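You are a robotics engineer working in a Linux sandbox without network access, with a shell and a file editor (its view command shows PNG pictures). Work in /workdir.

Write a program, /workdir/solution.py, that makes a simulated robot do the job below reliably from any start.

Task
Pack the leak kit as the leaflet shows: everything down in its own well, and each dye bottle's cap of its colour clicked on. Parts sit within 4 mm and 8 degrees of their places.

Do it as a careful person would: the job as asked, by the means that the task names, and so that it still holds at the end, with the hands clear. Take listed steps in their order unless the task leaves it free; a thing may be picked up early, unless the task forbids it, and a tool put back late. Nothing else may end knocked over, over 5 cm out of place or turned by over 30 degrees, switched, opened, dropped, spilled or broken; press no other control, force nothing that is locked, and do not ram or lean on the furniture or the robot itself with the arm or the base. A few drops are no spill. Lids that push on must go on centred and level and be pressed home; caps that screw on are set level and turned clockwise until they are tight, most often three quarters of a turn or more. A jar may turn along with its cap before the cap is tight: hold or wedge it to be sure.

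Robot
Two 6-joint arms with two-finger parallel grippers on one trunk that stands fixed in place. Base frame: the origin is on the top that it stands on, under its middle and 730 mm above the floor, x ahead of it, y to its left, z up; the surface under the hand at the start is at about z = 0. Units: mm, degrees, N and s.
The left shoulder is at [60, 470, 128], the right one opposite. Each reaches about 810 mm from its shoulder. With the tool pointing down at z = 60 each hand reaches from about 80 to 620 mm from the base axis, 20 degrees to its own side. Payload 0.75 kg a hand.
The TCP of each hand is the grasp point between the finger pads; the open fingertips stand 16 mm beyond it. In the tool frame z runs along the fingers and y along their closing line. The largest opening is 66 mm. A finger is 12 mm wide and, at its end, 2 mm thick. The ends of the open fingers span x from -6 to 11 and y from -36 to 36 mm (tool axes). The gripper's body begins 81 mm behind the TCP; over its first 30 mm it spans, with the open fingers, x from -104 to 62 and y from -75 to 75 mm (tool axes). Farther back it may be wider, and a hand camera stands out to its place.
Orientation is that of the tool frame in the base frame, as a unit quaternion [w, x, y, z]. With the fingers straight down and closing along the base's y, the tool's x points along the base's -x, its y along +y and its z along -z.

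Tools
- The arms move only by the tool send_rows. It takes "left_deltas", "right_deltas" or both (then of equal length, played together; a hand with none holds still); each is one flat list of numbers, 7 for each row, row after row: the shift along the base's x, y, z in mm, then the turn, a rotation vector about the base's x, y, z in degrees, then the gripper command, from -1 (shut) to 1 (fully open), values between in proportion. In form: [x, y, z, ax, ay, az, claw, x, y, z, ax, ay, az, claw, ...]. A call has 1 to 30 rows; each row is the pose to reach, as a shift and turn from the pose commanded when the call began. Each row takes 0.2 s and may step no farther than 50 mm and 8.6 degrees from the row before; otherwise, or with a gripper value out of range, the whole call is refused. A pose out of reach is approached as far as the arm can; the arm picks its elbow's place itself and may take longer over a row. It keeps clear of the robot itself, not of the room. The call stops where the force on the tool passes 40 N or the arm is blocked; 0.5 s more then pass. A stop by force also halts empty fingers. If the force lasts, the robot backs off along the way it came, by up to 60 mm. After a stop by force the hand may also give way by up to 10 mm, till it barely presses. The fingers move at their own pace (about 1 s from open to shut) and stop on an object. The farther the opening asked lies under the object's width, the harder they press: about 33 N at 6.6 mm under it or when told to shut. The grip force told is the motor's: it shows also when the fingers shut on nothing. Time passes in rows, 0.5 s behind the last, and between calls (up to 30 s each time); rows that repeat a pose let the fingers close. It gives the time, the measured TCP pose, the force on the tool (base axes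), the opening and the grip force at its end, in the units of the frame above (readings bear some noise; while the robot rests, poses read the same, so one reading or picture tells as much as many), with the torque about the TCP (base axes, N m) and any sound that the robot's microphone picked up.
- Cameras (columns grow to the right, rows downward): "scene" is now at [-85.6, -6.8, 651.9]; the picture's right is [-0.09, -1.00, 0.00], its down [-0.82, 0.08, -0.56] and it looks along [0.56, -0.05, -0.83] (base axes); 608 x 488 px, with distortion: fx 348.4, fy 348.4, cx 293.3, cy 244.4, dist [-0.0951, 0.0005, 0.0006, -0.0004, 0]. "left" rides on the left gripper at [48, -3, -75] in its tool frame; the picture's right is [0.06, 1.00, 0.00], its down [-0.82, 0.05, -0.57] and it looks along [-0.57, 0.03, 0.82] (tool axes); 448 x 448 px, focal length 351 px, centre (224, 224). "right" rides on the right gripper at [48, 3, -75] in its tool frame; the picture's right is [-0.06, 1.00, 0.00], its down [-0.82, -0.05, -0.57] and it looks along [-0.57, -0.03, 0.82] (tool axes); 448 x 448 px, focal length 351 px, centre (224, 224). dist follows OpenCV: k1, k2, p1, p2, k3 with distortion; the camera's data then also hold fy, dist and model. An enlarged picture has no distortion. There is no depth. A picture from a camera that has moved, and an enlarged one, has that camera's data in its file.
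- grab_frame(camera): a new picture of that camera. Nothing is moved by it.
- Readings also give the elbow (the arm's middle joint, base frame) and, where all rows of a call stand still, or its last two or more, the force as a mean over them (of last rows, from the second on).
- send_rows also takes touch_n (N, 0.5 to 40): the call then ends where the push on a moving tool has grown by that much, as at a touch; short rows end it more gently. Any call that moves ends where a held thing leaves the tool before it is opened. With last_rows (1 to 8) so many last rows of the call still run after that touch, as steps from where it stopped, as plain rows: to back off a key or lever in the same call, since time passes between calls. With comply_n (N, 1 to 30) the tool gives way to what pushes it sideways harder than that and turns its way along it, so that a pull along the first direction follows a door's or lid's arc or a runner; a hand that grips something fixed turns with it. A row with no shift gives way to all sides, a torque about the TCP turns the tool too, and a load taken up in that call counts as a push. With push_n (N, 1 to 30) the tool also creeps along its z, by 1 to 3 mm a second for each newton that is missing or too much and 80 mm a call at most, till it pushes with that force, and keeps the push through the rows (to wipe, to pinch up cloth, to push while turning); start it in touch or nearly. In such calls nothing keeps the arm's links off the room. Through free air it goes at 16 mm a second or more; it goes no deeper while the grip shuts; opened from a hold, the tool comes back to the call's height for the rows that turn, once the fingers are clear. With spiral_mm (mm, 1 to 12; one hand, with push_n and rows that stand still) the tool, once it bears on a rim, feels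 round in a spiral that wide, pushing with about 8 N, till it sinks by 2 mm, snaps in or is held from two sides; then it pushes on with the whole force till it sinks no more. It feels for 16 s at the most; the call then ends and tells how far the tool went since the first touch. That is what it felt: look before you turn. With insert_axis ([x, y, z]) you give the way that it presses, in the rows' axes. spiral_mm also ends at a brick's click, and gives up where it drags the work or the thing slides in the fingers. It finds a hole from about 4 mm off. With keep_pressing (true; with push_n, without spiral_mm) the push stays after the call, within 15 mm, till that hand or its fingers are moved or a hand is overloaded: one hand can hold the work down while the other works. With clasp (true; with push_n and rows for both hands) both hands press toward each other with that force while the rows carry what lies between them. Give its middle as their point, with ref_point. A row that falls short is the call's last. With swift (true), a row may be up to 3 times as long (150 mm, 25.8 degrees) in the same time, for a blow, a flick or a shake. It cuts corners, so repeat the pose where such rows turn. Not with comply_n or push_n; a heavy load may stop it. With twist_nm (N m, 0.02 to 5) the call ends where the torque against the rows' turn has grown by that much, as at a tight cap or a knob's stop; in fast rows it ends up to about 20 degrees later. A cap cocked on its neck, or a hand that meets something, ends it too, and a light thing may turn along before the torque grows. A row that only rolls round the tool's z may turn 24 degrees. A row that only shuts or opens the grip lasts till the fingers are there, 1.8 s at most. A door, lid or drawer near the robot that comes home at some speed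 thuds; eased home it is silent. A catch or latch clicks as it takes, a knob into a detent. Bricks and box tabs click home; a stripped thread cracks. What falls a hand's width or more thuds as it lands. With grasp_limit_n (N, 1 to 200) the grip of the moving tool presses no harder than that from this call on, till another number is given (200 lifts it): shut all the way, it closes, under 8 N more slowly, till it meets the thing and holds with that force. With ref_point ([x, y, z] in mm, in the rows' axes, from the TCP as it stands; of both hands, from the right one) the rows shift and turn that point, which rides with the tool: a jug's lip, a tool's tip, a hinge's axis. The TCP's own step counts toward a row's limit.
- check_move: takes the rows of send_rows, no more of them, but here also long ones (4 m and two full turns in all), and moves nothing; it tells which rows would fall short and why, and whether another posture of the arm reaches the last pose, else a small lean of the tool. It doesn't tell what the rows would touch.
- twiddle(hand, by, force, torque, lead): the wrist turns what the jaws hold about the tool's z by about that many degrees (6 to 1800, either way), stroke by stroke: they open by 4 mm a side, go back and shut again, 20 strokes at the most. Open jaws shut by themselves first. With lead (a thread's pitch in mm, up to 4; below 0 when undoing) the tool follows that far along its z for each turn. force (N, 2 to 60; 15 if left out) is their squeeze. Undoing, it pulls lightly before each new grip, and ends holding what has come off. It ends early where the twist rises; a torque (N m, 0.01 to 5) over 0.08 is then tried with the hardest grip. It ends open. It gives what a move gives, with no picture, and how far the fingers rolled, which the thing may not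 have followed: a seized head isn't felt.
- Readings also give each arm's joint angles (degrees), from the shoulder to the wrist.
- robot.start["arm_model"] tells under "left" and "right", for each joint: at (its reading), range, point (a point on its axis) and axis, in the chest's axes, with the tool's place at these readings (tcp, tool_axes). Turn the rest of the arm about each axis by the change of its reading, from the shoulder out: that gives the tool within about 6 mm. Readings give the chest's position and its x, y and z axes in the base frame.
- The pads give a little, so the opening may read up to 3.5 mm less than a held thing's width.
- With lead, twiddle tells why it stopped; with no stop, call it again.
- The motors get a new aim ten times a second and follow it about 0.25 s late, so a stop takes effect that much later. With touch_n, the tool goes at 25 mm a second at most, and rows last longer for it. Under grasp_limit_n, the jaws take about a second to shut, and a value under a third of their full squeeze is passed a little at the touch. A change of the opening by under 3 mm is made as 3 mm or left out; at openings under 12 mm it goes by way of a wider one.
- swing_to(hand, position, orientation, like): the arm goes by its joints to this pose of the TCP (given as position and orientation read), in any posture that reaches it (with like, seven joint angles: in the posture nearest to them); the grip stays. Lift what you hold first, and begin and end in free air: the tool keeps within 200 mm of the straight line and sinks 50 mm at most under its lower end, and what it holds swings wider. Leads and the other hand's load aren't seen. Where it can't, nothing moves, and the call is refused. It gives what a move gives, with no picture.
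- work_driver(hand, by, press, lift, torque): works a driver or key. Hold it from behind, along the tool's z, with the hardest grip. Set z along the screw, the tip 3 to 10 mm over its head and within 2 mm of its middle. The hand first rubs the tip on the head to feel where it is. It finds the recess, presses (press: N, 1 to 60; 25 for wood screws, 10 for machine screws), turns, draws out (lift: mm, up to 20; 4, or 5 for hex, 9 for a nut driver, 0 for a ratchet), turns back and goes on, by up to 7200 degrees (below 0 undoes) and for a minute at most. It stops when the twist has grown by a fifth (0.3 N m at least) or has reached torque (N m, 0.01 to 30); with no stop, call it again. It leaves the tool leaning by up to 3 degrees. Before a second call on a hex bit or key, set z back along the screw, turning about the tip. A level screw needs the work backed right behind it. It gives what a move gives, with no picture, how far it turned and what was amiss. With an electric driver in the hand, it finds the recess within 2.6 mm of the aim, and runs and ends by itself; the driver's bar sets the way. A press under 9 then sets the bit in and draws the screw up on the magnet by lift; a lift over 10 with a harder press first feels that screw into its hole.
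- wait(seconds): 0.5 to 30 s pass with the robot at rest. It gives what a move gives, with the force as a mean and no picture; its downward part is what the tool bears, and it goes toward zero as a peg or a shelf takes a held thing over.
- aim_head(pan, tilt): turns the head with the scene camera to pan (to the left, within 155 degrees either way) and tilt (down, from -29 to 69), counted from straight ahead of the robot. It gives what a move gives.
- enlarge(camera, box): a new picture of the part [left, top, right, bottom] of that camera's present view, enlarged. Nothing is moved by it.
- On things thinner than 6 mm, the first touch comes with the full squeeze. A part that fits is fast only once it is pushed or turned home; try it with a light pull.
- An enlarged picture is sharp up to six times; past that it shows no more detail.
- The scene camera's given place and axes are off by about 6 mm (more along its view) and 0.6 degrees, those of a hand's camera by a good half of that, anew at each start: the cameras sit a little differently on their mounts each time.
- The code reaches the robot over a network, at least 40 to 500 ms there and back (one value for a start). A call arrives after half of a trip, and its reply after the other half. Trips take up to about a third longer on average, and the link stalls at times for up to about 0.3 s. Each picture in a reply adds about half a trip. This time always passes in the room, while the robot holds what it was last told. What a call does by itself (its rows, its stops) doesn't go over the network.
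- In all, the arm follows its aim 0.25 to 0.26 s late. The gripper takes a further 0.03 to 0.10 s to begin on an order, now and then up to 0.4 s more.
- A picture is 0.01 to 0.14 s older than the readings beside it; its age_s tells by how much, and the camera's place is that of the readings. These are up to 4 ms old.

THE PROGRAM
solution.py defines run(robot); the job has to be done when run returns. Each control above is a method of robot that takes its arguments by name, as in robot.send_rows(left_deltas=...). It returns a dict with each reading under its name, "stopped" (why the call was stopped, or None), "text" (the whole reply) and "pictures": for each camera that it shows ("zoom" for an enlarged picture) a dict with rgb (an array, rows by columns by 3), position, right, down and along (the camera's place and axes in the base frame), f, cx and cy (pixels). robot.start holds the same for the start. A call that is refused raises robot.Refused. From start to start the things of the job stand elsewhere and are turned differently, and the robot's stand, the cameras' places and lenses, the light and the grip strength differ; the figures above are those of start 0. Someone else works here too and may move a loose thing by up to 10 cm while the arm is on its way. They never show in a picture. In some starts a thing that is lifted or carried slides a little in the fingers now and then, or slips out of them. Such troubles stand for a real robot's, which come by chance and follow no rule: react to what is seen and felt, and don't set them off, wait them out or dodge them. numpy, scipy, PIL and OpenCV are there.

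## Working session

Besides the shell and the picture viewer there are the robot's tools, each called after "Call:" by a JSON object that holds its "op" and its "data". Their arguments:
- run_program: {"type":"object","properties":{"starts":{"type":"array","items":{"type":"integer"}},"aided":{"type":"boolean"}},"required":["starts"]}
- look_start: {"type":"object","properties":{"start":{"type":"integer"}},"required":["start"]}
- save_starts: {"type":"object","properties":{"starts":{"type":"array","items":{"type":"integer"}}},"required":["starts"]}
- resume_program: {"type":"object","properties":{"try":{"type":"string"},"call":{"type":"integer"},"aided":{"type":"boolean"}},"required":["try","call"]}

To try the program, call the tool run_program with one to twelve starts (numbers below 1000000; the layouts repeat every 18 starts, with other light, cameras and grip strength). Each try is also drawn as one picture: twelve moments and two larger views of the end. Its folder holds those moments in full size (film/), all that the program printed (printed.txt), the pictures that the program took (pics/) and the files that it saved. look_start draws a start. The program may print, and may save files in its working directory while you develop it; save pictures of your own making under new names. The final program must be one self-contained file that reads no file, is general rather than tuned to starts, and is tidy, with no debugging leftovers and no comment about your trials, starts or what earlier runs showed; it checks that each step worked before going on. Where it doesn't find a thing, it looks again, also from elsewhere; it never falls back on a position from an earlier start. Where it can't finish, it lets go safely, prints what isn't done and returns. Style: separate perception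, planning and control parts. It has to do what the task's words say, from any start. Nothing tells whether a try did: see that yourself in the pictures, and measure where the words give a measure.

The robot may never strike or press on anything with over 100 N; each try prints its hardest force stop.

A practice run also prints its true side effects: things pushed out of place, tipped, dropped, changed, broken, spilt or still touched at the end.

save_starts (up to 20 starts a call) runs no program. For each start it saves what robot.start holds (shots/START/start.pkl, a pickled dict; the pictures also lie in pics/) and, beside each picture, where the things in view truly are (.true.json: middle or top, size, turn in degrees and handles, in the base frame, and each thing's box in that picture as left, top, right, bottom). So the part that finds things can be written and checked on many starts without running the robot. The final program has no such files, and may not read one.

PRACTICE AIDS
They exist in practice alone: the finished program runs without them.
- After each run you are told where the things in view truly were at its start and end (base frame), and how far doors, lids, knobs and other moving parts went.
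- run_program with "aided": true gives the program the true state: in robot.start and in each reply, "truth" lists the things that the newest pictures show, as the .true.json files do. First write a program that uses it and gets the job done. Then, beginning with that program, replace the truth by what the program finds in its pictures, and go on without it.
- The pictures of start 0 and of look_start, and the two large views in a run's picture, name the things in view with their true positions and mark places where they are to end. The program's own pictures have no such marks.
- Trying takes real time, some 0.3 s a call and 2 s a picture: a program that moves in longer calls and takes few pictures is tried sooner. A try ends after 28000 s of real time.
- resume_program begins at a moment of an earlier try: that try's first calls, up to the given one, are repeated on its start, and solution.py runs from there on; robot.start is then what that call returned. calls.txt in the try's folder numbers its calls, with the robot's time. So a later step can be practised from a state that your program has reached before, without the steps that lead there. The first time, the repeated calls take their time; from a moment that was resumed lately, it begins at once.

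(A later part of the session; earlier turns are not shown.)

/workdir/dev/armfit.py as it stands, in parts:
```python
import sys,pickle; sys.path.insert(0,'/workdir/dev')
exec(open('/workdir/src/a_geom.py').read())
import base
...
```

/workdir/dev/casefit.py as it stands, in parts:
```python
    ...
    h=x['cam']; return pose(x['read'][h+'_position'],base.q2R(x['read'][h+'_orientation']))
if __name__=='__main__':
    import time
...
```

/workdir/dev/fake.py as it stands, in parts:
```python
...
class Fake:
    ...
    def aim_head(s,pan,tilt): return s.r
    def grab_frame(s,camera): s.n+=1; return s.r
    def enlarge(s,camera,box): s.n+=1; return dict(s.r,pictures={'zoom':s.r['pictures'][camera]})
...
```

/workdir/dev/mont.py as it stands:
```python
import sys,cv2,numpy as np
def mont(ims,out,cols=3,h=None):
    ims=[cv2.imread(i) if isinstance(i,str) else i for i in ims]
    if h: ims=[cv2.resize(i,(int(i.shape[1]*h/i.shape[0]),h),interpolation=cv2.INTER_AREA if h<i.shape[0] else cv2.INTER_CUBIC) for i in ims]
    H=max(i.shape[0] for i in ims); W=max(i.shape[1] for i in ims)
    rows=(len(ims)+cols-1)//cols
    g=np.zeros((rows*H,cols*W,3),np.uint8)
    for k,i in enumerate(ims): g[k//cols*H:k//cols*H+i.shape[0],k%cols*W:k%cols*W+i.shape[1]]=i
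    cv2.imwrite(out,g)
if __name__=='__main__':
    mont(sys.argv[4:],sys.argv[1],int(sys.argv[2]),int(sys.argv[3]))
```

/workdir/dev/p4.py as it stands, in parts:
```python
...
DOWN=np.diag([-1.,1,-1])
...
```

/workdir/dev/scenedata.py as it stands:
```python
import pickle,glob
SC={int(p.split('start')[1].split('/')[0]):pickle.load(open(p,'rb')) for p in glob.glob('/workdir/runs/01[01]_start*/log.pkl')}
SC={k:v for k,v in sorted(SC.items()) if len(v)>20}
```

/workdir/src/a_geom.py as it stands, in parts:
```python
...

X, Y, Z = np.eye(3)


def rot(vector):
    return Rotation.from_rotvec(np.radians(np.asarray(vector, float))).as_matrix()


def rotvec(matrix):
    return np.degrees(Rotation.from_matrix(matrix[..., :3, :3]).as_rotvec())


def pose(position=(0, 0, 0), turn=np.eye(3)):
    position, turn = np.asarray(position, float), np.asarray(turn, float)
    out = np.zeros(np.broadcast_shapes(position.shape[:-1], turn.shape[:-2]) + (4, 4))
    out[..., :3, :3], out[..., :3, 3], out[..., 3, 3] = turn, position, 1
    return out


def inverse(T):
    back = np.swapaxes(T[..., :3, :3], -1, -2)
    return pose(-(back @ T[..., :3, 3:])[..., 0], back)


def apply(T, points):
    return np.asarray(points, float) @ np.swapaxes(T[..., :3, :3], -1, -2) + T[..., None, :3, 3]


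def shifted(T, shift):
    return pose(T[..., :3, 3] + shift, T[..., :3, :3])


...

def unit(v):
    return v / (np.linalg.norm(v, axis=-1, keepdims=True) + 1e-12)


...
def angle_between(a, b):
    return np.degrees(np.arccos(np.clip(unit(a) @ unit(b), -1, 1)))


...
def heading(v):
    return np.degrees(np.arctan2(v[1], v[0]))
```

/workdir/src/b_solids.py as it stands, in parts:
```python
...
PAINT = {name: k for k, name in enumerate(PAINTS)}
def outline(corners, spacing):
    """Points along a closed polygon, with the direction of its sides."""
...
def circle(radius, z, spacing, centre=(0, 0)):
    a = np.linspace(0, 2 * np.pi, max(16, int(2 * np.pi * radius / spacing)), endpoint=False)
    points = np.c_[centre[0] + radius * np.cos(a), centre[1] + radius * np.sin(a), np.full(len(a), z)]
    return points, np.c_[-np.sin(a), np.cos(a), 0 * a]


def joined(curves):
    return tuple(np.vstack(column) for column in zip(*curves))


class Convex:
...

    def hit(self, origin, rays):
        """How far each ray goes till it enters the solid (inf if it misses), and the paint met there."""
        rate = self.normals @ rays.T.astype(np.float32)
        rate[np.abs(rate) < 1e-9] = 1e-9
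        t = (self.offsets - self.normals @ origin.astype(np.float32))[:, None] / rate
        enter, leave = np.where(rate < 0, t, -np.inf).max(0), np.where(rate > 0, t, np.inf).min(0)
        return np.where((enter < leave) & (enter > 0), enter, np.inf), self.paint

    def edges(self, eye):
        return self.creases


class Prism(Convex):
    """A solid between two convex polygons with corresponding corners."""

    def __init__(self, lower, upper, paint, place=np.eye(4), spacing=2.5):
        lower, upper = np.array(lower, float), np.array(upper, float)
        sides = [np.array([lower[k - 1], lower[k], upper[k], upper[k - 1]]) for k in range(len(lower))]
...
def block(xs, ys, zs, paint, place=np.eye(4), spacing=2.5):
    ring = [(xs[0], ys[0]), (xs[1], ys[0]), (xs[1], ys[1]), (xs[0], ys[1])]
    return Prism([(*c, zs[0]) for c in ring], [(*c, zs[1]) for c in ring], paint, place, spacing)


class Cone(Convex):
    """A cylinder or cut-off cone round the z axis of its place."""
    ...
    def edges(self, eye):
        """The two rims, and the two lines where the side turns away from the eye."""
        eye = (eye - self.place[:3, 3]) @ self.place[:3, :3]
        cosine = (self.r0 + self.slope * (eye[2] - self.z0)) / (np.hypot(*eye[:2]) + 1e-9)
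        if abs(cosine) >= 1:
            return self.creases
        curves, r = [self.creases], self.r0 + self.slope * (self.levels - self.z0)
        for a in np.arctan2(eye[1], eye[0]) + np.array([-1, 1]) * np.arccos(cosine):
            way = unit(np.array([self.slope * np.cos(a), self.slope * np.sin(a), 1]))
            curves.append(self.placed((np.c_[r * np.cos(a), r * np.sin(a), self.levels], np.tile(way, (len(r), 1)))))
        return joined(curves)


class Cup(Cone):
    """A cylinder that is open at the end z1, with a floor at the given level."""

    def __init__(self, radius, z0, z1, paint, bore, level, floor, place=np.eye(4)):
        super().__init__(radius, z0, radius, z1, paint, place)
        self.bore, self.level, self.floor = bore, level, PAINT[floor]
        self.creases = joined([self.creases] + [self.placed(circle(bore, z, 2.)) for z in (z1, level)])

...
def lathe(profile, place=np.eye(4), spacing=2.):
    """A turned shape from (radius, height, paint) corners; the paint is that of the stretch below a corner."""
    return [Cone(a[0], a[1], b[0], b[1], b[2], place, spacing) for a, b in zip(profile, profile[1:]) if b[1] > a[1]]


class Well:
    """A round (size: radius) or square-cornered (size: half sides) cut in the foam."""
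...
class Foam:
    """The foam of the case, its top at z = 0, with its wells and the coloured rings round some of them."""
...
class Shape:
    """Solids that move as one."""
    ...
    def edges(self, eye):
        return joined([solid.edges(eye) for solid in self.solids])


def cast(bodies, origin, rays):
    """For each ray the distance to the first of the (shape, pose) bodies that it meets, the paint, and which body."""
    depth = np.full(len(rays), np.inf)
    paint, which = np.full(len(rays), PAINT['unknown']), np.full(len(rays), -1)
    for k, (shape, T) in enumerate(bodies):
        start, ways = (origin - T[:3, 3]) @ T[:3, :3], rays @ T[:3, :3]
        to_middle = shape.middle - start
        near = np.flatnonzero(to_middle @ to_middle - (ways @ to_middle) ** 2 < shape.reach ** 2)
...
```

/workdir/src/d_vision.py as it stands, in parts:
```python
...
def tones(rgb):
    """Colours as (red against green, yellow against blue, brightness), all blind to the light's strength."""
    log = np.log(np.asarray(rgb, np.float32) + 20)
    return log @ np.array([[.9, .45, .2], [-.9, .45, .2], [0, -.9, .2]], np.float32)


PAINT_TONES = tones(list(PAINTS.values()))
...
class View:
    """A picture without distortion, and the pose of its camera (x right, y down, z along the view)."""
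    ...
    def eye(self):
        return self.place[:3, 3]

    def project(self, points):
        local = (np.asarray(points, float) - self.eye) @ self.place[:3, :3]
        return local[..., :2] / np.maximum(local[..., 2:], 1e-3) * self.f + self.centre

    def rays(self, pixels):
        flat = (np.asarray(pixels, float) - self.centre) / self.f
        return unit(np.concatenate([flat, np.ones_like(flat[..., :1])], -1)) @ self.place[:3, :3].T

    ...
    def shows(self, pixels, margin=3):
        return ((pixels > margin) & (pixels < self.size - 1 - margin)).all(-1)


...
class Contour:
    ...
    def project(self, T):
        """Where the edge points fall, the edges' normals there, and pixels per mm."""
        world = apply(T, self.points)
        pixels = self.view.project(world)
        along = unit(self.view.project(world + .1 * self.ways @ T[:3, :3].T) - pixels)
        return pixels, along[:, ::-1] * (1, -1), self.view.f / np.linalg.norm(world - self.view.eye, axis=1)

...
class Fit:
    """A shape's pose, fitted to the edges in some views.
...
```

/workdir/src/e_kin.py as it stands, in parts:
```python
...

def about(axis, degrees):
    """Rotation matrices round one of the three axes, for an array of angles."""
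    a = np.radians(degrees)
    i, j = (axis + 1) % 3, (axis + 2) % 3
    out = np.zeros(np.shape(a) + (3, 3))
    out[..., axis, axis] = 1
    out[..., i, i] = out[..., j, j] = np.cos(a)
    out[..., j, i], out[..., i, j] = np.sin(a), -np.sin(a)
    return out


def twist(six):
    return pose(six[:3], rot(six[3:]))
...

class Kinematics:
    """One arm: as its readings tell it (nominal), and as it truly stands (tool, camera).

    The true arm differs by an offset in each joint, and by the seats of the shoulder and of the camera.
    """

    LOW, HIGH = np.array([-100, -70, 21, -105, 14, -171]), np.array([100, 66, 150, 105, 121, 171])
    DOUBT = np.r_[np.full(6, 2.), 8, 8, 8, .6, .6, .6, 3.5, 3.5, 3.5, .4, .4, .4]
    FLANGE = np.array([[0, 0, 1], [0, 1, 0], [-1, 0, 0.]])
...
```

View /workdir/tmp/a.png

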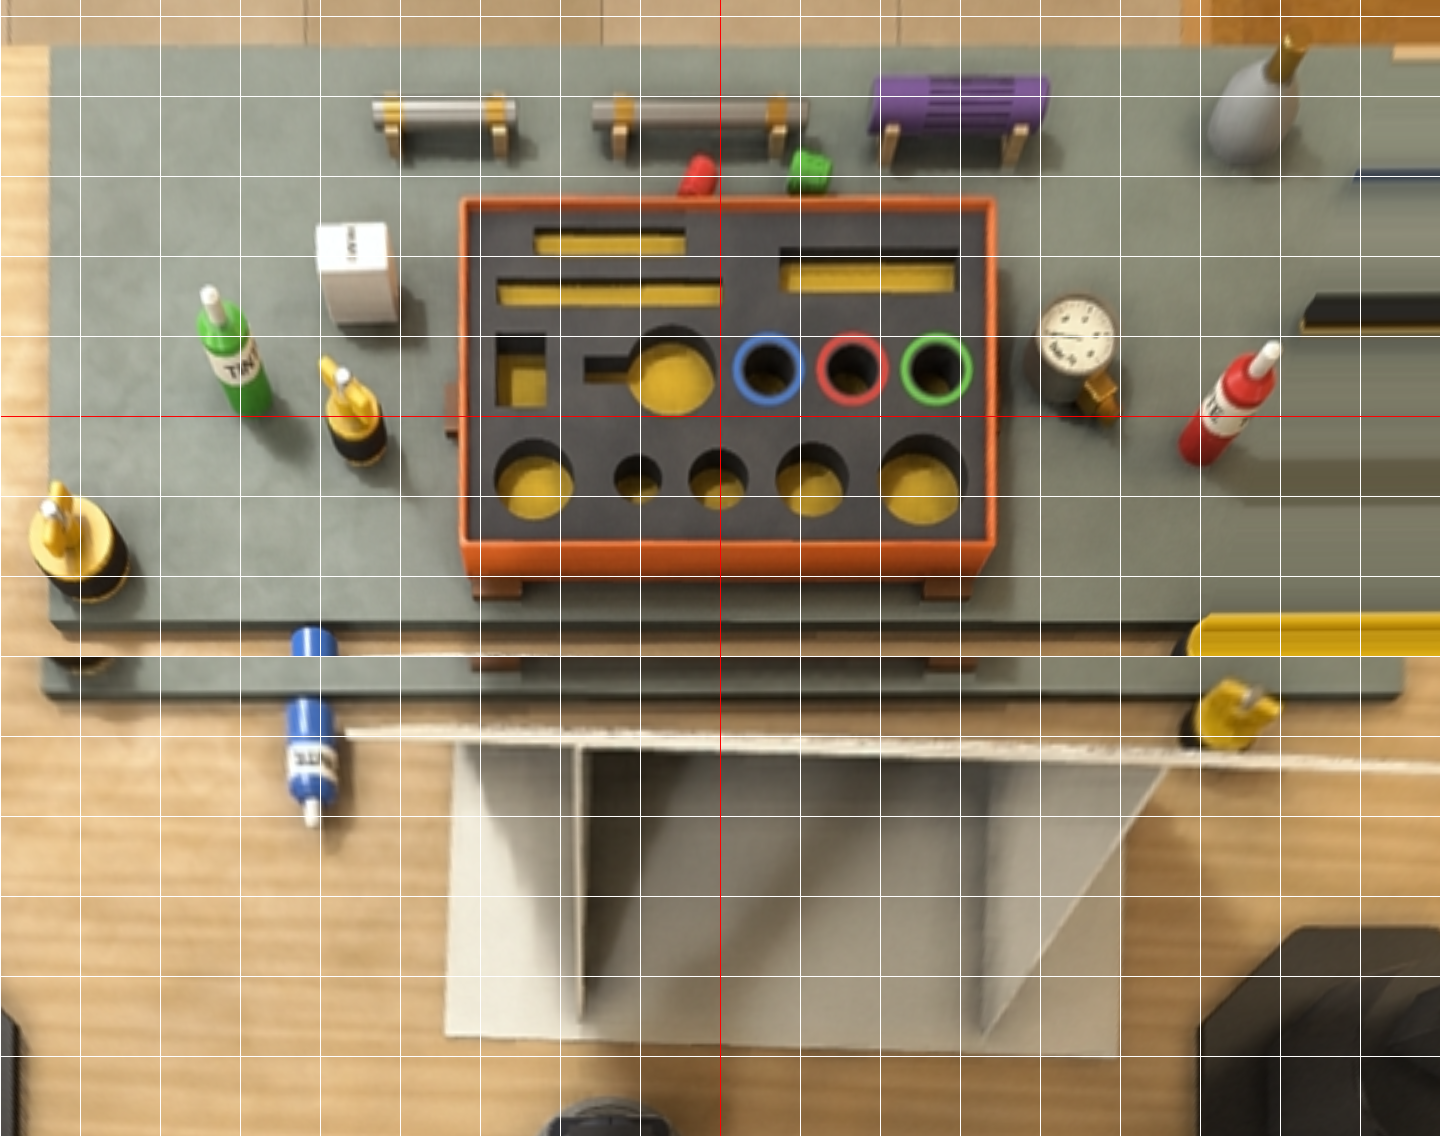

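```bash
cd /workdir; python3 - <<'E'
s=open('src/a_geom.py').read()
s=s.replace('''def rotvec(matrix):''','''def about(axis, degrees):
    """Rotation matrices round one of the three axes, for an array of angles."""
    a = np.radians(degrees)
    i, j = (axis + 1) % 3, (axis + 2) % 3
    out = np.zeros(np.shape(a) + (3, 3))
    out[..., axis, axis] = 1
    out[..., i, i] = out[..., j, j] = np.cos(a)
    out[..., j, i], out[..., i, j] = np.sin(a), -np.sin(a)
    return out


def rotvec(matrix):''')
s=s.replace('''def unit(v):''','''def spin(axis, degrees):
    return pose(turn=about(axis, degrees))


def twist(six):
    return pose(six[:3], rot(six[3:]))


def difference(A, B):
    """The shift and the turn (rotation vector) from pose B to pose A."""
    return np.concatenate([A[..., :3, 3] - B[..., :3, 3], rotvec(A @ inverse(B))], -1)


def grid(xs, ys):
    return np.stack(np.meshgrid(xs, ys), -1).astype(float)


def unit(v):''')
s=s.replace("np.clip(unit(a) @ unit(b), -1, 1)","np.clip((unit(a) * unit(b)).sum(-1), -1, 1)")
s=s.replace("X, Y, Z = np.eye(3)\n","X, Y, Z = np.eye(3)\nDOWN = np.diag([-1., 1, -1])\n")
open('src/a_geom.py','w').write(s)
s=open('src/e_kin.py').read()
s=s[:s.index('def about(')]+s[s.index('class Kinematics'):]
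open('src/e_kin.py','w').write(s)

s=open('src/b_solids.py').read()
s=s.replace('''    def edges(self, eye):
        return self.creases


class Prism''','''    def edges(self, eye):
        return self.creases

    def distance(self, points):
        """How far the points lie outside, never more than they truly do."""
        return (self.normals @ points.T - self.offsets[:, None]).max(0)


class Prism''')
s=s.replace('''        return joined(curves)


class Cup''','''        return joined(curves)

    def distance(self, points):
        x, y, z = ((points - self.place[:3, 3]) @ self.place[:3, :3]).T
        side = np.hypot(x, y) - self.r0 - self.slope * (np.clip(z, self.z0, self.z1) - self.z0)
        side, end = side / np.hypot(1, self.slope * (side > 0)), np.maximum(self.z0 - z, z - self.z1)
        return np.hypot(np.maximum(side, 0), np.maximum(end, 0)) + np.minimum(np.maximum(side, end), 0)


class Cup''')
s=s.replace('''    def hit(self, origin, rays):
        fall =''','''    def distance(self, points):
        return np.maximum(points[:, 2], (np.abs(points[:, :2]) - self.half).max(1))

    def hit(self, origin, rays):
        fall =''')
s=s.replace('''        return joined([solid.edges(eye) for solid in self.solids])
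''','''        return joined([solid.edges(eye) for solid in self.solids])

    def distance(self, points, enough):
        """How far the points lie outside; beyond enough it is only known that they do."""
        gap = np.maximum(self.low - points, points - self.high).max(1)
        near = np.flatnonzero(gap < enough)
        if len(near):
            gap[near] = np.min([solid.distance(points[near]) for solid in self.solids], 0)
        return gap
''')
open('src/b_solids.py','w').write(s)
E
cat > src/c_kit.py <<'E'


# ======================================================================================
# The kit: the gripper, the case with its wells, the parts and the ways to hold them
# ======================================================================================

class Gripper:
    """The gripper's build, in the tool frame."""

    FULL_OPENING = 66.
    TIP = np.array([2.5, 0, 15.5])
    SECTIONS = np.array([  # a finger at a level z: from x to x, and its inner and outer face beyond half the opening
        [15.5, -3, 8.5, 0, 2], [9, -5, 10.3, .6, 5], [1, -8, 12.3, 1.3, 9], [-9, -12, 15, 2.2, 13.5],
        [-20, -16, 18, 3.2, 18.5], [-32, -20, 22, 4.3, 24], [-46, -26, 28, 5.5, 29], [-62, -23, 25, 6, 30]])
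    BALLS = np.array(  # rail, cameras, motor and wrist as (x, y, z, radius with a margin)
        [[x, y, z, 8] for x in (-18, 20) for y in np.linspace(-72, 72, 7) for z in (-81, -97)]
        + [[52, 0, -84, 18], [-12, 0, -118, 32], [0, 0, -160, 44], [0, 0, -200, 48]]
        + [[x, y, z, 20] for x, z in ((-76, -122), (-100, -113)) for y in (-9, 9)], float)

    @classmethod
    def fingers(cls, opening):
        """Points on the fingers' edges, for one opening or an array of them."""
        z, x0, x1, inner, outer = cls.SECTIONS.T
        one = np.vstack([np.c_[x, y, z] for x in (x0, x1) for y in (inner, outer)] + [np.c_[(x0 + x1) / 2, outer, z]])
        one = one + np.multiply.outer(np.asarray(opening) / 2, Y)[..., None, :]
        return np.concatenate([one, one * (1, -1, 1)], -2)

    @classmethod
    def shape(cls, opening):
        """What the fingers may hide from a camera."""
        def ring(section, side):
            z, x0, x1, inner, outer = section + [.7, -1.2, 1.2, -.4, 1.5]
            return [(x, side * (opening / 2 + y), z) for x, y in ((x0, inner), (x1, inner), (x1, outer), (x0, outer))]
        levels = cls.SECTIONS[[0, 5, 6, 7]]
        return Shape([Prism(ring(a, side), ring(b, side), 'finger', spacing=30)
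                      for side in (1, -1) for a, b in zip(levels, levels[1:])])


FOAM_TOP, MAT_TOP = 42., 12.
MAT_SPAN = np.array([[-128., -420], [232, 420]])
WELLS = {
    'widest bung': Well(-61.5, -117, 27, 16), 'wide bung': Well(-61.5, -51, 22, 16), 'narrow bung': Well(-61.5, 5, 18, 16),
    'narrowest bung': Well(-61.5, 53, 14.5, 16), 'bell': Well(-61.5, 115, 24, 14),
    'green bottle': Well(3.5, -125, 15, 20, 'green'), 'red bottle': Well(3.5, -75, 15, 20, 'red'),
    'blue bottle': Well(3.5, -25, 15, 20, 'blue'), 'gauge': Well(3.5, 33, 27, 13), 'stem': Well(3.5, 65.4, (8.4, 20), 13),
    'pack': Well(3.5, 123, (22, 15), 15.6), 'torch': Well(63.5, -85, (13.1, 53.6), 10.7),
    'long rod': Well(50.5, 70, (8.1, 67.3), 5.7), 'short rod': Well(80.5, 70, (8.1, 45.3), 5.7)}
FOAM = Foam((98.3, 155), list(WELLS.values()), (17.05, 21.25))


def case_shape():
    """The case, from the middle of its foam's top."""
    (a, b), wall, heights = FOAM.half, 3.9, (MAT_TOP - FOAM_TOP, 3.9)
    sides = [((a, a + wall), (-b - wall, b + wall)), ((-a, a), (b, b + wall))]
    return Shape([FOAM] + [block(xs, ys, heights, 'orange', spin(2, turn), 6) for xs, ys in sides for turn in (0, 180)])


def fixture_shapes():
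    """The mat, the table, the stops round the case and the cradles of the rods and the torch, in the case's frame."""
    floor, mat = pose(-FOAM_TOP * Z), pose((MAT_TOP - FOAM_TOP) * Z)
    stops = [((102.5, 112), (126, 156)), ((102.5, 112), (-156, -126)), ((-15, 15), (159, 169))]
    shapes = [Shape([block(*MAT_SPAN.T, (0, MAT_TOP), 'mat', floor, 8)]),
              Shape([block((-900, MAT_SPAN[1, 0]), (-900, 900), (-30, 0), 'table', floor, 200)]),
              Shape([block(xs, ys, (0, 9), 'stop', mat @ spin(2, turn)) for xs, ys in stops for turn in (0, 180)])]
    for y, span, r in ((-140, 39, 12), (15, 49.5, 7), (170, 33, 7)):
        pieces = [((-r - 4.5, r + 4.5), (0, 7)), ((r + .5, r + 4.5), (7, r + 10)), ((-r - 4.5, -r - .5), (7, r + 10))]
        shapes.append(Shape([block(xs, (-4, 4), zs, 'wood', mat @ pose([172, y + end, 0]))
                             for xs, zs in pieces for end in (-span, span)]))
    return shapes


def leaflet_shape():
    """The leaflet on its stand, from the middle of the stand's underside; it faces along x."""
    board = block((-4, 0), (-210, 210), (0, 300), 'white', pose([96, 0, 5]) @ spin(1, -30), 8)
    struts = [Prism(*[[(-84, y + d, 4), (90, y + d, 4), (-29, y + d, 213)] for d in (-2, 2)], 'card', spacing=8)
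              for y in (-126, 126)]
    return Shape([block((-96.5, 96.5), (-210, 210), (0, 4), 'card', spacing=8), board] + struts)


class Pinch:
    """Grasps that close on a spot of a part: along the y axis of a frame turned by each azimuth round its z, the
    tool coming down that z and then pitched round the closing line; bite is how far the tips pass the spot."""

    def __init__(self, spot, width, azimuths, pitches, bites, cost=0., frame=np.eye(3)):
        azimuth, pitch, bite = (a.ravel() for a in np.meshgrid(azimuths, pitches, bites))
        turn = frame @ about(2, azimuth) @ about(1, pitch) @ DOWN
        self.poses = pose(spot, turn) @ pose(np.outer(bite, Z) - Gripper.TIP)
        self.widths, self.costs = np.full(len(bite), float(width)), cost + .5 * (max(bites) - bite)


class Part:
    """A loose part, built round the z axis of its frame.

    rests: its poses on a level ground, the usual one first; spins: the turns that change nothing about it;
    seat: its pose when packed, in the frame of the case or (a cap) of its bottle; depth: how far it goes in there;
    drop: how far above its seat it may be let go; squeeze: the grip's force.
    """

    def __init__(self, name, solids, rests, spins, pinches, seat, depth, drop, squeeze, bottle=None):
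        self.name, self.shape, self.spins, self.pose = name, Shape(solids), spins, None
        self.seat, self.depth, self.drop, self.squeeze, self.bottle = seat, depth, drop, squeeze, bottle
        rims = np.vstack([solid.creases[0] for solid in solids])
        self.skin = rims[np.unique(np.round(rims / 7), axis=0, return_index=True)[1]]
        self.middle = self.shape.middle * Z
        self.rests = [pose(turn=turn) @ pose(-self.middle) for turn in rests]
        self.rests = [shifted(rest, -apply(rest, rims)[:, 2].min() * Z) for rest in self.rests]
        grasps, widths, costs = (np.concatenate([getattr(p, key) for p in pinches]) for key in ('poses', 'widths', 'costs'))
        touching = apply(grasps, Gripper.fingers(widths + 1))
        free = self.shape.distance(touching.reshape(-1, 3), 1).reshape(len(grasps), -1).min(1) > 0
        self.grasps, self.widths, self.costs = grasps[free], widths[free], costs[free]
        self.openings = np.minimum(self.widths + 12, Gripper.FULL_OPENING)

    @property
    def round(self):
        return len(self.spins) > 2

    def centre(self):
        return apply(self.pose, [self.middle])[0]


UPRIGHT, LYING = np.eye(3), about(1, 90)
ROUND, HALF_TURN, NO_TURN = (spin(2, np.arange(0, 360, step)) for step in (15, 180, 360))
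HALF_CIRCLE, CIRCLE = np.arange(0, 180, 15), np.arange(0, 360, 15)


def pitches(most, step=10):
    return np.arange(-most, most + 1, step)


def seat_in(name, turn=np.eye(3), offset=(0, 0, 0)):
    well = WELLS[name]
    return pose(np.r_[well.centre, -well.depth] + offset, turn), well.depth


def bung(name, radius, wing):
    plate = radius - 1.4
    solids = lathe([(plate, 0, ''), (plate, 2.8, 'yellow'), (radius, 4.8, 'rubber'), (radius, 20.4, 'rubber'),
                    (plate, 22.4, 'rubber'), (plate, 24.8, 'yellow'), (8.45, 24.8, ''), (8.45, 40, 'yellow'),
                    (4.8, 40, ''), (4.8, 50, 'steel')]) + [block((-wing, wing), (-3.4, 3.4), (32.5, 46.2), 'yellow')]
    pinches = [Pinch(35 * Z, 16.9, [0], pitches(130), [7]),
               Pinch(18 * Z, 2 * radius, HALF_CIRCLE, pitches(120, 15), [4], 2.5)]
    rests = [UPRIGHT] + [LYING @ about(2, roll) for roll in (0, 45, 90, 135)]
    return Part(name, solids, rests, HALF_TURN, pinches, *seat_in(name, about(2, 90)), 7, 30)


def bell():
    solids = lathe([(20, 0, ''), (23, 5, 'grey'), (23, 19.3, 'grey'), (9.2, 34, 'grey'), (7.95, 34, ''), (7.95, 52, 'brass')])
    pinches = [Pinch(44 * Z, 15.9, [0], pitches(130), [7]), Pinch(16 * Z, 46, [0], pitches(120), [4], 4)]
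    return Part('bell', solids, [UPRIGHT, LYING, about(1, 122)], ROUND, pinches, *seat_in('bell'), 6, 25)


def gauge():
    level = pose(10 * Z, LYING)
    solids = lathe([(22, 0, ''), (22, 4, 'zinc'), (24.85, 4, ''), (24.85, 20, 'zinc')]) + [
        Cup(25.6, 20, 25, 'zinc', 23.05, 21, 'dial'), block((20, 38), (-6.6, 6.6), (3.4, 16.6), 'brass'),
        Cone(6, 38, 6, 50, 'brass', level)]
    pinches = [Pinch(19.5 * Z, 51.2, np.r_[pitches(45, 15), 180 + pitches(45, 15)], pitches(120), [5.5])]
    rests = [UPRIGHT, about(0, 90), about(0, -90), about(1, -90), about(0, 180)]
    return Part('gauge', solids, rests, NO_TURN, pinches, *seat_in('gauge', about(2, 90)), 6, 30)


def pack():
    pinches = [Pinch(27 * Z, 28, [90], pitches(130), [9]), Pinch(27 * Z, 42, [0], pitches(130), [9], .5)]
    return Part('pack', [block((-13.85, 13.85), (-20.7, 20.7), (0, 36), 'white')], [UPRIGHT, LYING, about(0, 90)],
                HALF_TURN, pinches, *seat_in('pack', about(2, 90)), 6, 7)


def stick(name, profile, squeeze):
    """A rod or the torch."""
    radius, half = max(p[0] for p in profile), profile[-1][1]
    pinches = [Pinch(off * Z, 2 * radius, [0], np.r_[90 + pitches(70), -90 + pitches(70)], [4, 7], abs(off) / 8)
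               for off in half * np.array([-.4, -.2, 0, .2, .4])]
    return Part(name, lathe(profile), [LYING], ROUND, pinches, *seat_in(name, about(0, -90), radius * Z), 9, squeeze)


def rod(name, half):
    ends = [-half, -.715 * half - 5.85, -.715 * half + 5.85, .715 * half - 5.85, .715 * half + 5.85, half]
    return stick(name, [(7.05, z, 'steel' if k % 2 else 'brass') for k, z in enumerate(ends)], 30)


def bottle(colour):
    solids = lathe([(12.7, 0, ''), (14.1, 1.3, colour), (14.1, 26, colour), (14.1, 45.5, 'white'), (14.1, 50.3, colour),
                    (8.45, 56.3, colour), (4.9, 56.3, ''), (4.9, 69.4, 'white'), (2.35, 72, 'white')])
    pinches = [Pinch(40 * Z, 28.2, [0], pitches(140), [9])]
    return Part(colour + ' bottle', solids, [UPRIGHT, LYING], ROUND, pinches, *seat_in(colour + ' bottle'), 6, 15)


def cap(colour, its_bottle):
    solids = lathe([(9.7, 2, ''), (9.7, 21.5, colour), (7.2, 24, colour)]) + [
        Cup(9.7, -2, 0, colour, 6, -1.9, colour + ' bore', spin(0, 180))]
    pinches = [Pinch(13 * Z, 19.4, [0], pitches(170), [4, 6.5]), Pinch(12 * Z, 24, [0], [0], [4, 6.5], 2, about(0, 90)),
               Pinch(12 * Z, 24, [0], [0], [4, 6.5], 2, about(0, -90))]
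    return Part(colour + ' cap', solids, [LYING, UPRIGHT, about(0, 180)], ROUND, pinches, pose(56.3 * Z), 15.7, 0, 30, its_bottle)


def kit():
    """The parts, grouped by the steps of the leaflet."""
    bottles = {colour: bottle(colour) for colour in ('blue', 'red', 'green')}
    torch = stick('torch', [(10.7, -52, ''), (11.95, -50.7, 'purple'), (11.95, 50.7, 'purple'), (10.7, 52, 'purple')], 25)
    return [[bung('widest bung', 26, 18.4), bung('wide bung', 21, 18.4), bung('narrow bung', 17, 18.4),
             bung('narrowest bung', 13.5, 14.7)], [pack(), gauge(), bell()], [rod('long rod', 66), rod('short rod', 44), torch],
            list(bottles.values()), [cap(colour, b) for colour, b in bottles.items()]]


class World:
    """Where everything is believed to be."""

    def __init__(self):
        self.steps = kit()
        self.parts = [part for step in self.steps for part in step]
        self.case_shape, self.fixtures, self.leaflet_shape = case_shape(), fixture_shapes(), leaflet_shape()
        self.case = self.leaflet = None

    def bodies(self, *left_out):
        """The shapes with their poses."""
        fixed = [(shape, self.case) for shape in [self.case_shape] + self.fixtures] + [(self.leaflet_shape, self.leaflet)]
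        return [(shape, T) for shape, T in fixed + [(part.shape, part.pose) for part in self.parts]
                if T is not None and not any(shape is other for other in left_out)]

    def level(self, xy):
        """The height of the foam, the mat or the table at these places."""
        local = (np.asarray(xy) - self.case[:2, 3]) @ self.case[:2, :2]
        on_mat = ((local > MAT_SPAN[0]) & (local < MAT_SPAN[1])).all(-1)
        return np.where((np.abs(local) < FOAM.half + 4).all(-1), FOAM_TOP, MAT_TOP * on_mat)

    def seat(self, part):
        return (part.bottle.pose if part.bottle else self.case) @ part.seat
E
cat > dev/env.py <<'E'
import sys,glob,pickle,time,json; sys.path.insert(0,'/workdir/dev')
exec(compile(''.join(open(f).read() for f in sorted(glob.glob('/workdir/src/*.py'))),'solution','exec'))
from mont import mont
np.set_printoptions(precision=2,suppress=True,linewidth=200)
def draw(fit,k=0,scale=1):
    c=fit.contours[k]; im=cv2.resize(c.view.rgb[...,::-1].copy(),None,fx=scale,fy=scale,interpolation=cv2.INTER_CUBIC)
    off=sum(len(x.points) for x in fit.contours[:k])
    for p,g in zip(c.project(fit.pose)[0],fit.good[off:]): cv2.circle(im,tuple(np.round(((p+.5)*scale-.5)*8).astype(int)),8,(0,255,0) if g else (255,0,255),-1,cv2.LINE_AA,3)
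    return im
NAMES=['widest bung','wide bung','narrow bung','narrowest bung','green bottle','red bottle','blue bottle','bell','gauge','pack','torch','long rod','short rod','green cap','red cap','blue cap']
E
python3 - <<'E'
import sys; sys.path.insert(0,'/workdir/dev')
from env import *
t=time.time(); W=World(); print(time.time()-t)
for p in W.parts: print(p.name,len(p.grasps),len(p.skin),np.unique(p.widths,return_counts=True))
E
```

```text
0.09720087051391602
widest bung 220 148 (array([16.9, 52. ]), array([ 16, 204]))
wide bung 222 129 (array([16.9, 42. ]), array([ 18, 204]))
narrow bung 222 95 (array([16.9, 34. ]), array([ 18, 204]))
narrowest bung 223 91 (array([16.9, 27. ]), array([ 19, 204]))
pack 54 56 (array([28., 42.]), array([27, 27]))
gauge 336 158 (array([51.2]), array([336]))
bell 46 84 (array([15.9, 46. ]), array([21, 25]))
long rod 300 48 (array([14.1]), array([300]))
short rod 300 48 (array([14.1]), array([300]))
torch 300 38 (array([23.9]), array([300]))
blue bottle 29 66 (array([28.2]), array([29]))
red bottle 29 66 (array([28.2]), array([29]))
green bottle 29 66 (array([28.2]), array([29]))
blue cap 74 16 (array([19.4, 24. ]), array([70,  4]))
red cap 74 16 (array([19.4, 24. ]), array([70,  4]))
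green cap 74 16 (array([19.4, 24. ]), array([70,  4]))
```

```bash
cd /workdir; wc -l src/*.py
python3 - <<'E'
import sys; sys.path.insert(0,'/workdir/dev')
from env import *
from scenedata import SC
for k,L in SC.items(): print(k,[t['name'][:9] for t in L[1]['truth']][:17].__len__(), L[1]['pic']['dist'])
E
```

```text
   92 src/a_geom.py
  236 src/b_solids.py
  227 src/c_kit.py
  153 src/d_vision.py
   84 src/e_kin.py
  122 src/g_arm.py
  914 total
2 16 [-0.1  0.   0.  -0.   0. ]
4 16 [-0.1  0.   0.  -0.   0. ]
7 16 [-0.1  0.   0.  -0.   0. ]
8 16 [-0.1  0.   0.  -0.   0. ]
9 16 [-0.1  0.   0.  -0.   0. ]
13 16 [-0.1  0.   0.  -0.   0. ]
14 16 [-0.1  0.   0.  -0.   0. ]
```

```bash
cd /workdir; cat > src/d_wsearch.py <<'E'


# ======================================================================================
# Perception: searching pictures for the case, the leaflet and the parts
# ======================================================================================

class Survey:
    """A view at half its size, with how well the known bodies explain each of its pixels."""

    def __init__(self, view, bodies):
        self.view, (width, height) = view, view.size // 2
        self.pixels = 2 * grid(range(width), range(height)) + .5
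        self.rays = view.rays(self.pixels).reshape(-1, 3)
        self.depth, paint, _ = cast(bodies, view.eye, self.rays)
        self.paint = paint.reshape(height, width)
        self.tones = cv2.resize(view.tones[:2 * height, :2 * width], (int(width), int(height)), interpolation=cv2.INTER_AREA)
        plain = np.isin(self.paint, [PAINT['mat'], PAINT['foam'], PAINT['table']] if (paint == PAINT['mat']).mean() < .03
                        else PAINT['mat'])
        if plain.any():
            self.tones = self.tones - np.median(self.tones[plain] - PAINT_TONES[self.paint[plain]], 0)
        self.misfits, self.known = {}, np.full((height, width), 6, np.float32)
        self.explain(self.paint)

    def misfit(self, paint):
        """How unlike a paint each pixel is; shade and glare make a colour paler, but keep its hue."""
        if paint not in self.misfits:
            tone = PAINT_TONES[paint]
            strength, hue = np.linalg.norm(tone[:2]), unit(tone[:2])
            axes = np.array([np.r_[hue, 0] / (.06 + .2 * strength), np.r_[-hue[1], hue[0], 0] / (.06 + .08 * strength), Z / .2])
            self.misfits[paint] = np.minimum((((self.tones - tone) @ axes.T.astype(np.float32)) ** 2).sum(-1), 9)
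        return self.misfits[paint]

    def explain(self, paints):
        for paint in np.unique(paints[paints >= 0]):
            near = cv2.dilate((paints == paint).astype(np.uint8), np.ones((3, 3), np.uint8)) > 0
            self.known[near] = np.minimum(self.known, self.misfit(paint))[near]

    def add(self, shape, T):
        """Takes one more body as known, with all that lies within its outline."""
        depth, paint, _ = cast([(shape, T)], self.view.eye, self.rays)
        inside = (depth < self.depth).reshape(self.paint.shape)
        self.explain(np.where(inside, paint.reshape(inside.shape), -1))
        self.known[inside] = 0

    def sweep(self, shape, T, shifts):
        """How much better the pixels are explained, on the mean, with the shape at T moved by each of the shifts."""
        view, middle = self.view, apply(T, [shape.middle])[0]
        places = (middle + shifts - view.eye) @ view.place[:3, :3]
        T, scale = shifted(T, shifts.mean(0)), view.f / places[:, 2].mean()
        size = np.sort(shape.high - shape.low)
        steps = np.arange(-shape.reach, shape.reach, np.sqrt(size[1] * size[2]) / 13) * scale * 1.3
        offsets = grid(steps, steps).reshape(-1, 2)
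        _, paints, which = cast([(shape, T)], view.eye, view.rays(view.project(middle + shifts.mean(0)) + offsets))
        kinds, layer = np.unique(paints[which == 0], return_inverse=True)
        gains = np.pad([self.known - self.misfit(paint) for paint in kinds], ((0, 0), (1, 1), (1, 1)), constant_values=-1)
        centres, sizes = view.project(middle + shifts).astype(np.float32), (view.f / scale / places[:, 2:]).astype(np.float32)
        u, v = (np.clip((centres[:, k:k + 1] + sizes * offsets[which == 0, k].astype(np.float32)) / 2 + 1.25, 0,
                        gains.shape[2 - k] - 1).astype(np.int32) for k in (0, 1))
        return gains[layer, v, u].mean(1)


def likely_poses(surveys, shape, poses, places, count, apart):
    """The best (score, pose, view) triples for a shape at these poses moved to these places, some way apart."""
    found = []
    for survey in surveys:
        pixels = survey.view.project(places)
        here = places[survey.view.shows(pixels, 25)]
        for T in poses if len(here) else ():
            scores = survey.sweep(shape, T, here)
            for _ in range(3):
                best = scores.argmax()
                found.append((scores[best], shifted(T, here[best]), survey.view))
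                scores[np.linalg.norm(here - here[best], axis=1) < apart] = -np.inf
    found.sort(key=lambda triple: -triple[0])
    kept = []
    for triple in found:
        near = [other for other in kept if np.linalg.norm(apply(other[1] - triple[1], [shape.middle])) < apart]
        if len(kept) < count and len(near) < 3 and all(np.abs(other[1] - triple[1])[:3, :3].max() > .3 for other in near):
            kept.append(triple)
    return kept


class Overview:
    """The scene camera, its pose set right by the case that stands level on the mat."""

    def __init__(self, robot):
        self.robot, self.fix = robot, np.eye(4)
        self.aim(0)

    def aim(self, pan):
        self.robot.aim_head(pan=float(pan), tilt=50.)
        self.whole = self.robot.grab_frame(camera='scene')['pictures']['scene']

    def look(self, centre, radius):
        """An enlarged view of what lies within radius of a point."""
        whole = View(self.whole)
        local = (np.asarray(centre) - whole.eye) @ whole.place[:3, :3]
        flat, (k1, k2) = local[:2] / local[2], self.whole['dist'][:2]
        half = np.minimum(radius / local[2] * whole.f * whole.size / whole.size[1], whole.size / 2 - 1)
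        middle = flat * (1 + k1 * (flat @ flat) + k2 * (flat @ flat) ** 2) * whole.f + whole.centre
        middle = np.clip(middle, half, whole.size - half)
        view = View(self.robot.enlarge(camera='scene', box=np.r_[middle - half, middle + half].tolist())['pictures']['zoom'])
        view.place = self.fix @ view.place
        return view


class Finder:
    """Keeps the world's poses in step with what the cameras show."""

    RESTING, ASKEW = [5, 5, 1.5, 1, 1, 12], [6, 6, 6, 12, 12, 12]

    def __init__(self, world, overview):
        self.world, self.overview = world, overview

    def find_case(self):
        world, view = self.world, self.overview.look([460, 0, FOAM_TOP], 330)
        ground = [(world.fixtures[0], pose([460, y, FOAM_TOP])) for y in (-150, 150)]
        places = np.insert(grid(range(330, 620, 10), range(-250, 251, 10)).reshape(-1, 2), 2, FOAM_TOP, 1)
        guesses = likely_poses([Survey(view, ground)], world.case_shape, spin(2, np.arange(0, 360, 10)), places, 4, 40)
        fit = max((Fit([view], world.case_shape, T, ground, [20, 20, 8, .6, .6, 6], 16) for _, T, _ in guesses),
                  key=lambda fit: fit.quality)
        fit = Fit([view], world.case_shape, fit.pose, [(shape, fit.pose) for shape in world.fixtures], [8, 8, 8, .6, .6, 2], 3)
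        if fit.quality > .6:
            world.case = pose(np.r_[fit.pose[:2, 3], FOAM_TOP], about(2, heading(fit.pose[:3, 0])))
            self.overview.fix = world.case @ inverse(fit.pose) @ self.overview.fix
        return world.case is not None

    def find_leaflet(self):
        world, view = self.world, self.overview.look([200, 0, 80], 400)
        around, shape = world.bodies(world.leaflet_shape), world.leaflet_shape
        places = np.insert(grid(range(100, 300, 8), range(-240, 241, 8)).reshape(-1, 2), 2, 0, 1)
        guesses = likely_poses([Survey(view, around)], shape, spin(2, pitches(35, 5)), places, 4, 30)
        fit = max((Fit([view], shape, T, around, [20, 20, 1, .2, .2, 5], 16) for _, T, _ in guesses), key=lambda fit: fit.quality)
        world.leaflet = fit.pose if fit.quality > .4 else None
        return world.leaflet is not None

    def surveys(self, views, *left_out):
        bodies = self.world.bodies(*[part.shape for part in self.world.parts])
        surveys = [Survey(view, bodies) for view in views]
        for survey in surveys:
            for part in self.world.parts:
                if part.pose is not None and part not in left_out:
                    survey.add(part.shape, part.pose)
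        return surveys

    def search(self, part, surveys, places, rests):
        """Looks for a part that rests in one of these ways at one of these places; gives the best fit, if it is good."""
        world, places = self.world, np.c_[places, self.world.level(places)]
        guesses = []
        for rest in rests:
            upright = abs(rest[2, 2]) > .99
            yaws = [0] if upright and part.round else np.arange(0, 180 if upright and len(part.spins) == 2 else 360, 20)
            guesses += likely_poses(surveys, part.shape, spin(2, yaws) @ rest, places, 5, 15)
        best, merit = None, 0
        for score, T, view in sorted(guesses, key=lambda triple: -triple[0])[:7]:
            if score > 0 and (best is None or score / 8 + 1 > merit):
                fit = Fit([view], part.shape, T, world.bodies(part.shape), self.RESTING, 4.5)
                fit.score = score
                if fit.quality + score / 8 > merit:
                    best, merit = fit, fit.quality + score / 8
        return best
E
cat > dev/t_scene.py <<'E'
from env import *
from scenedata import SC
class Ov:
    def __init__(s,L): s.L=L; s.fix=np.eye(4)
    def view(s,x): v=View(x['pic']); v.place=s.fix@v.place; return v
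    def look(s,c,r): return s.view([x for x in s.L if x['tag']==('case' if r==330 else 'leaflet')][0])
if __name__=='__main__':
  ims=[]
  for k in [int(a) for a in sys.argv[1:]] or SC:
    L=SC[k]; W=World(); ov=Ov(L); F=Finder(W,ov); t=time.time()
    tr=dict(zip(NAMES,L[1]['truth'])); rod=tr['long rod']['centre']; C=pose([rod[0]-172,rod[1]-15,42])
    print(k,F.find_case(),difference(W.case,C),'%.1f'%(time.time()-t),F.find_leaflet(),W.leaflet[:3,3],heading(W.leaflet[:3,0]).round(1),'%.1f'%(time.time()-t))
    back=C@inverse(W.case)
    S=F.surveys([ov.view(x) for x in L if x['tag']=='tile']); t1=time.time()-t
    places=grid(range(180,740,4),range(-560,561,4)).reshape(-1,2); out=[]
    for p in sorted(W.parts,key=lambda p:-np.prod(p.shape.high-p.shape.low)):
        f=F.search(p,S,places,p.rests[:2 if 'bottle' in p.name else 1])
        if f is None: out.append(p.name+' NONE'); continue
        p.pose=f.pose
        for s in S: s.add(p.shape,p.pose)
        c=apply(back@p.pose,[p.shape.middle])[0]; e=np.linalg.norm(c-tr[p.name]['centre'])
        out.append('%s %.0f q%.2f s%.1f'%(p.name.replace('bottle','b').replace(' bung','').replace(' cap','c'),e,f.quality,f.score)+('!!!' if e>5 else ''))
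    print('  ',' | '.join(out),'t %.1f %.1f'%(t1,time.time()-t),flush=True)
E
cd dev; timeout 550 python3 t_scene.py 4 9
```

```text
4 True [-1.31 -0.59  0.    0.    0.    0.18] 0.5 True [ 198.63 -100.6     0.47] -3.0 0.7
   widest 3 q0.83 s1.0 | bell 1 q0.80 s0.8 | gauge 28 q0.22 s0.2!!! | wide 2 q0.84 s2.3 | narrow 2 q0.86 s1.7 | torch 13 q0.84 s1.9!!! | blue bottle NONE | red b 1 q0.89 s2.5 | green bottle NONE | pack 476 q0.13 s1.4!!! | narrowest 3 q0.75 s3.0 | long rod 406 q0.06 s0.2!!! | short rod NONE | bluec 2 q0.93 s4.4 | redc 2 q0.97 s2.4 | greenc 2 q0.48 s2.9 t 1.3 28.0
9 True [ 0.47 -9.46  0.    0.    0.   -0.26] 0.5 True [ 186.88 -106.05    0.23] -2.1 0.7
   widest 926 q0.03 s1.2!!! | bell 1 q0.76 s0.6 | gauge 1 q0.72 s1.8 | wide 436 q0.00 s1.2!!! | narrow 2 q0.82 s1.2 | torch 12 q0.92 s1.9!!! | blue b 1 q0.92 s2.1 | red b 2 q0.98 s1.6 | green b 1 q0.95 s0.0 | pack 320 q0.45 s1.2!!! | narrowest 2 q0.80 s2.5 | long rod NONE | short rod NONE | bluec 0 q0.84 s4.6 | redc 12 q0.22 s1.5!!! | greenc 1 q0.72 s1.9 t 1.3 26.1
```

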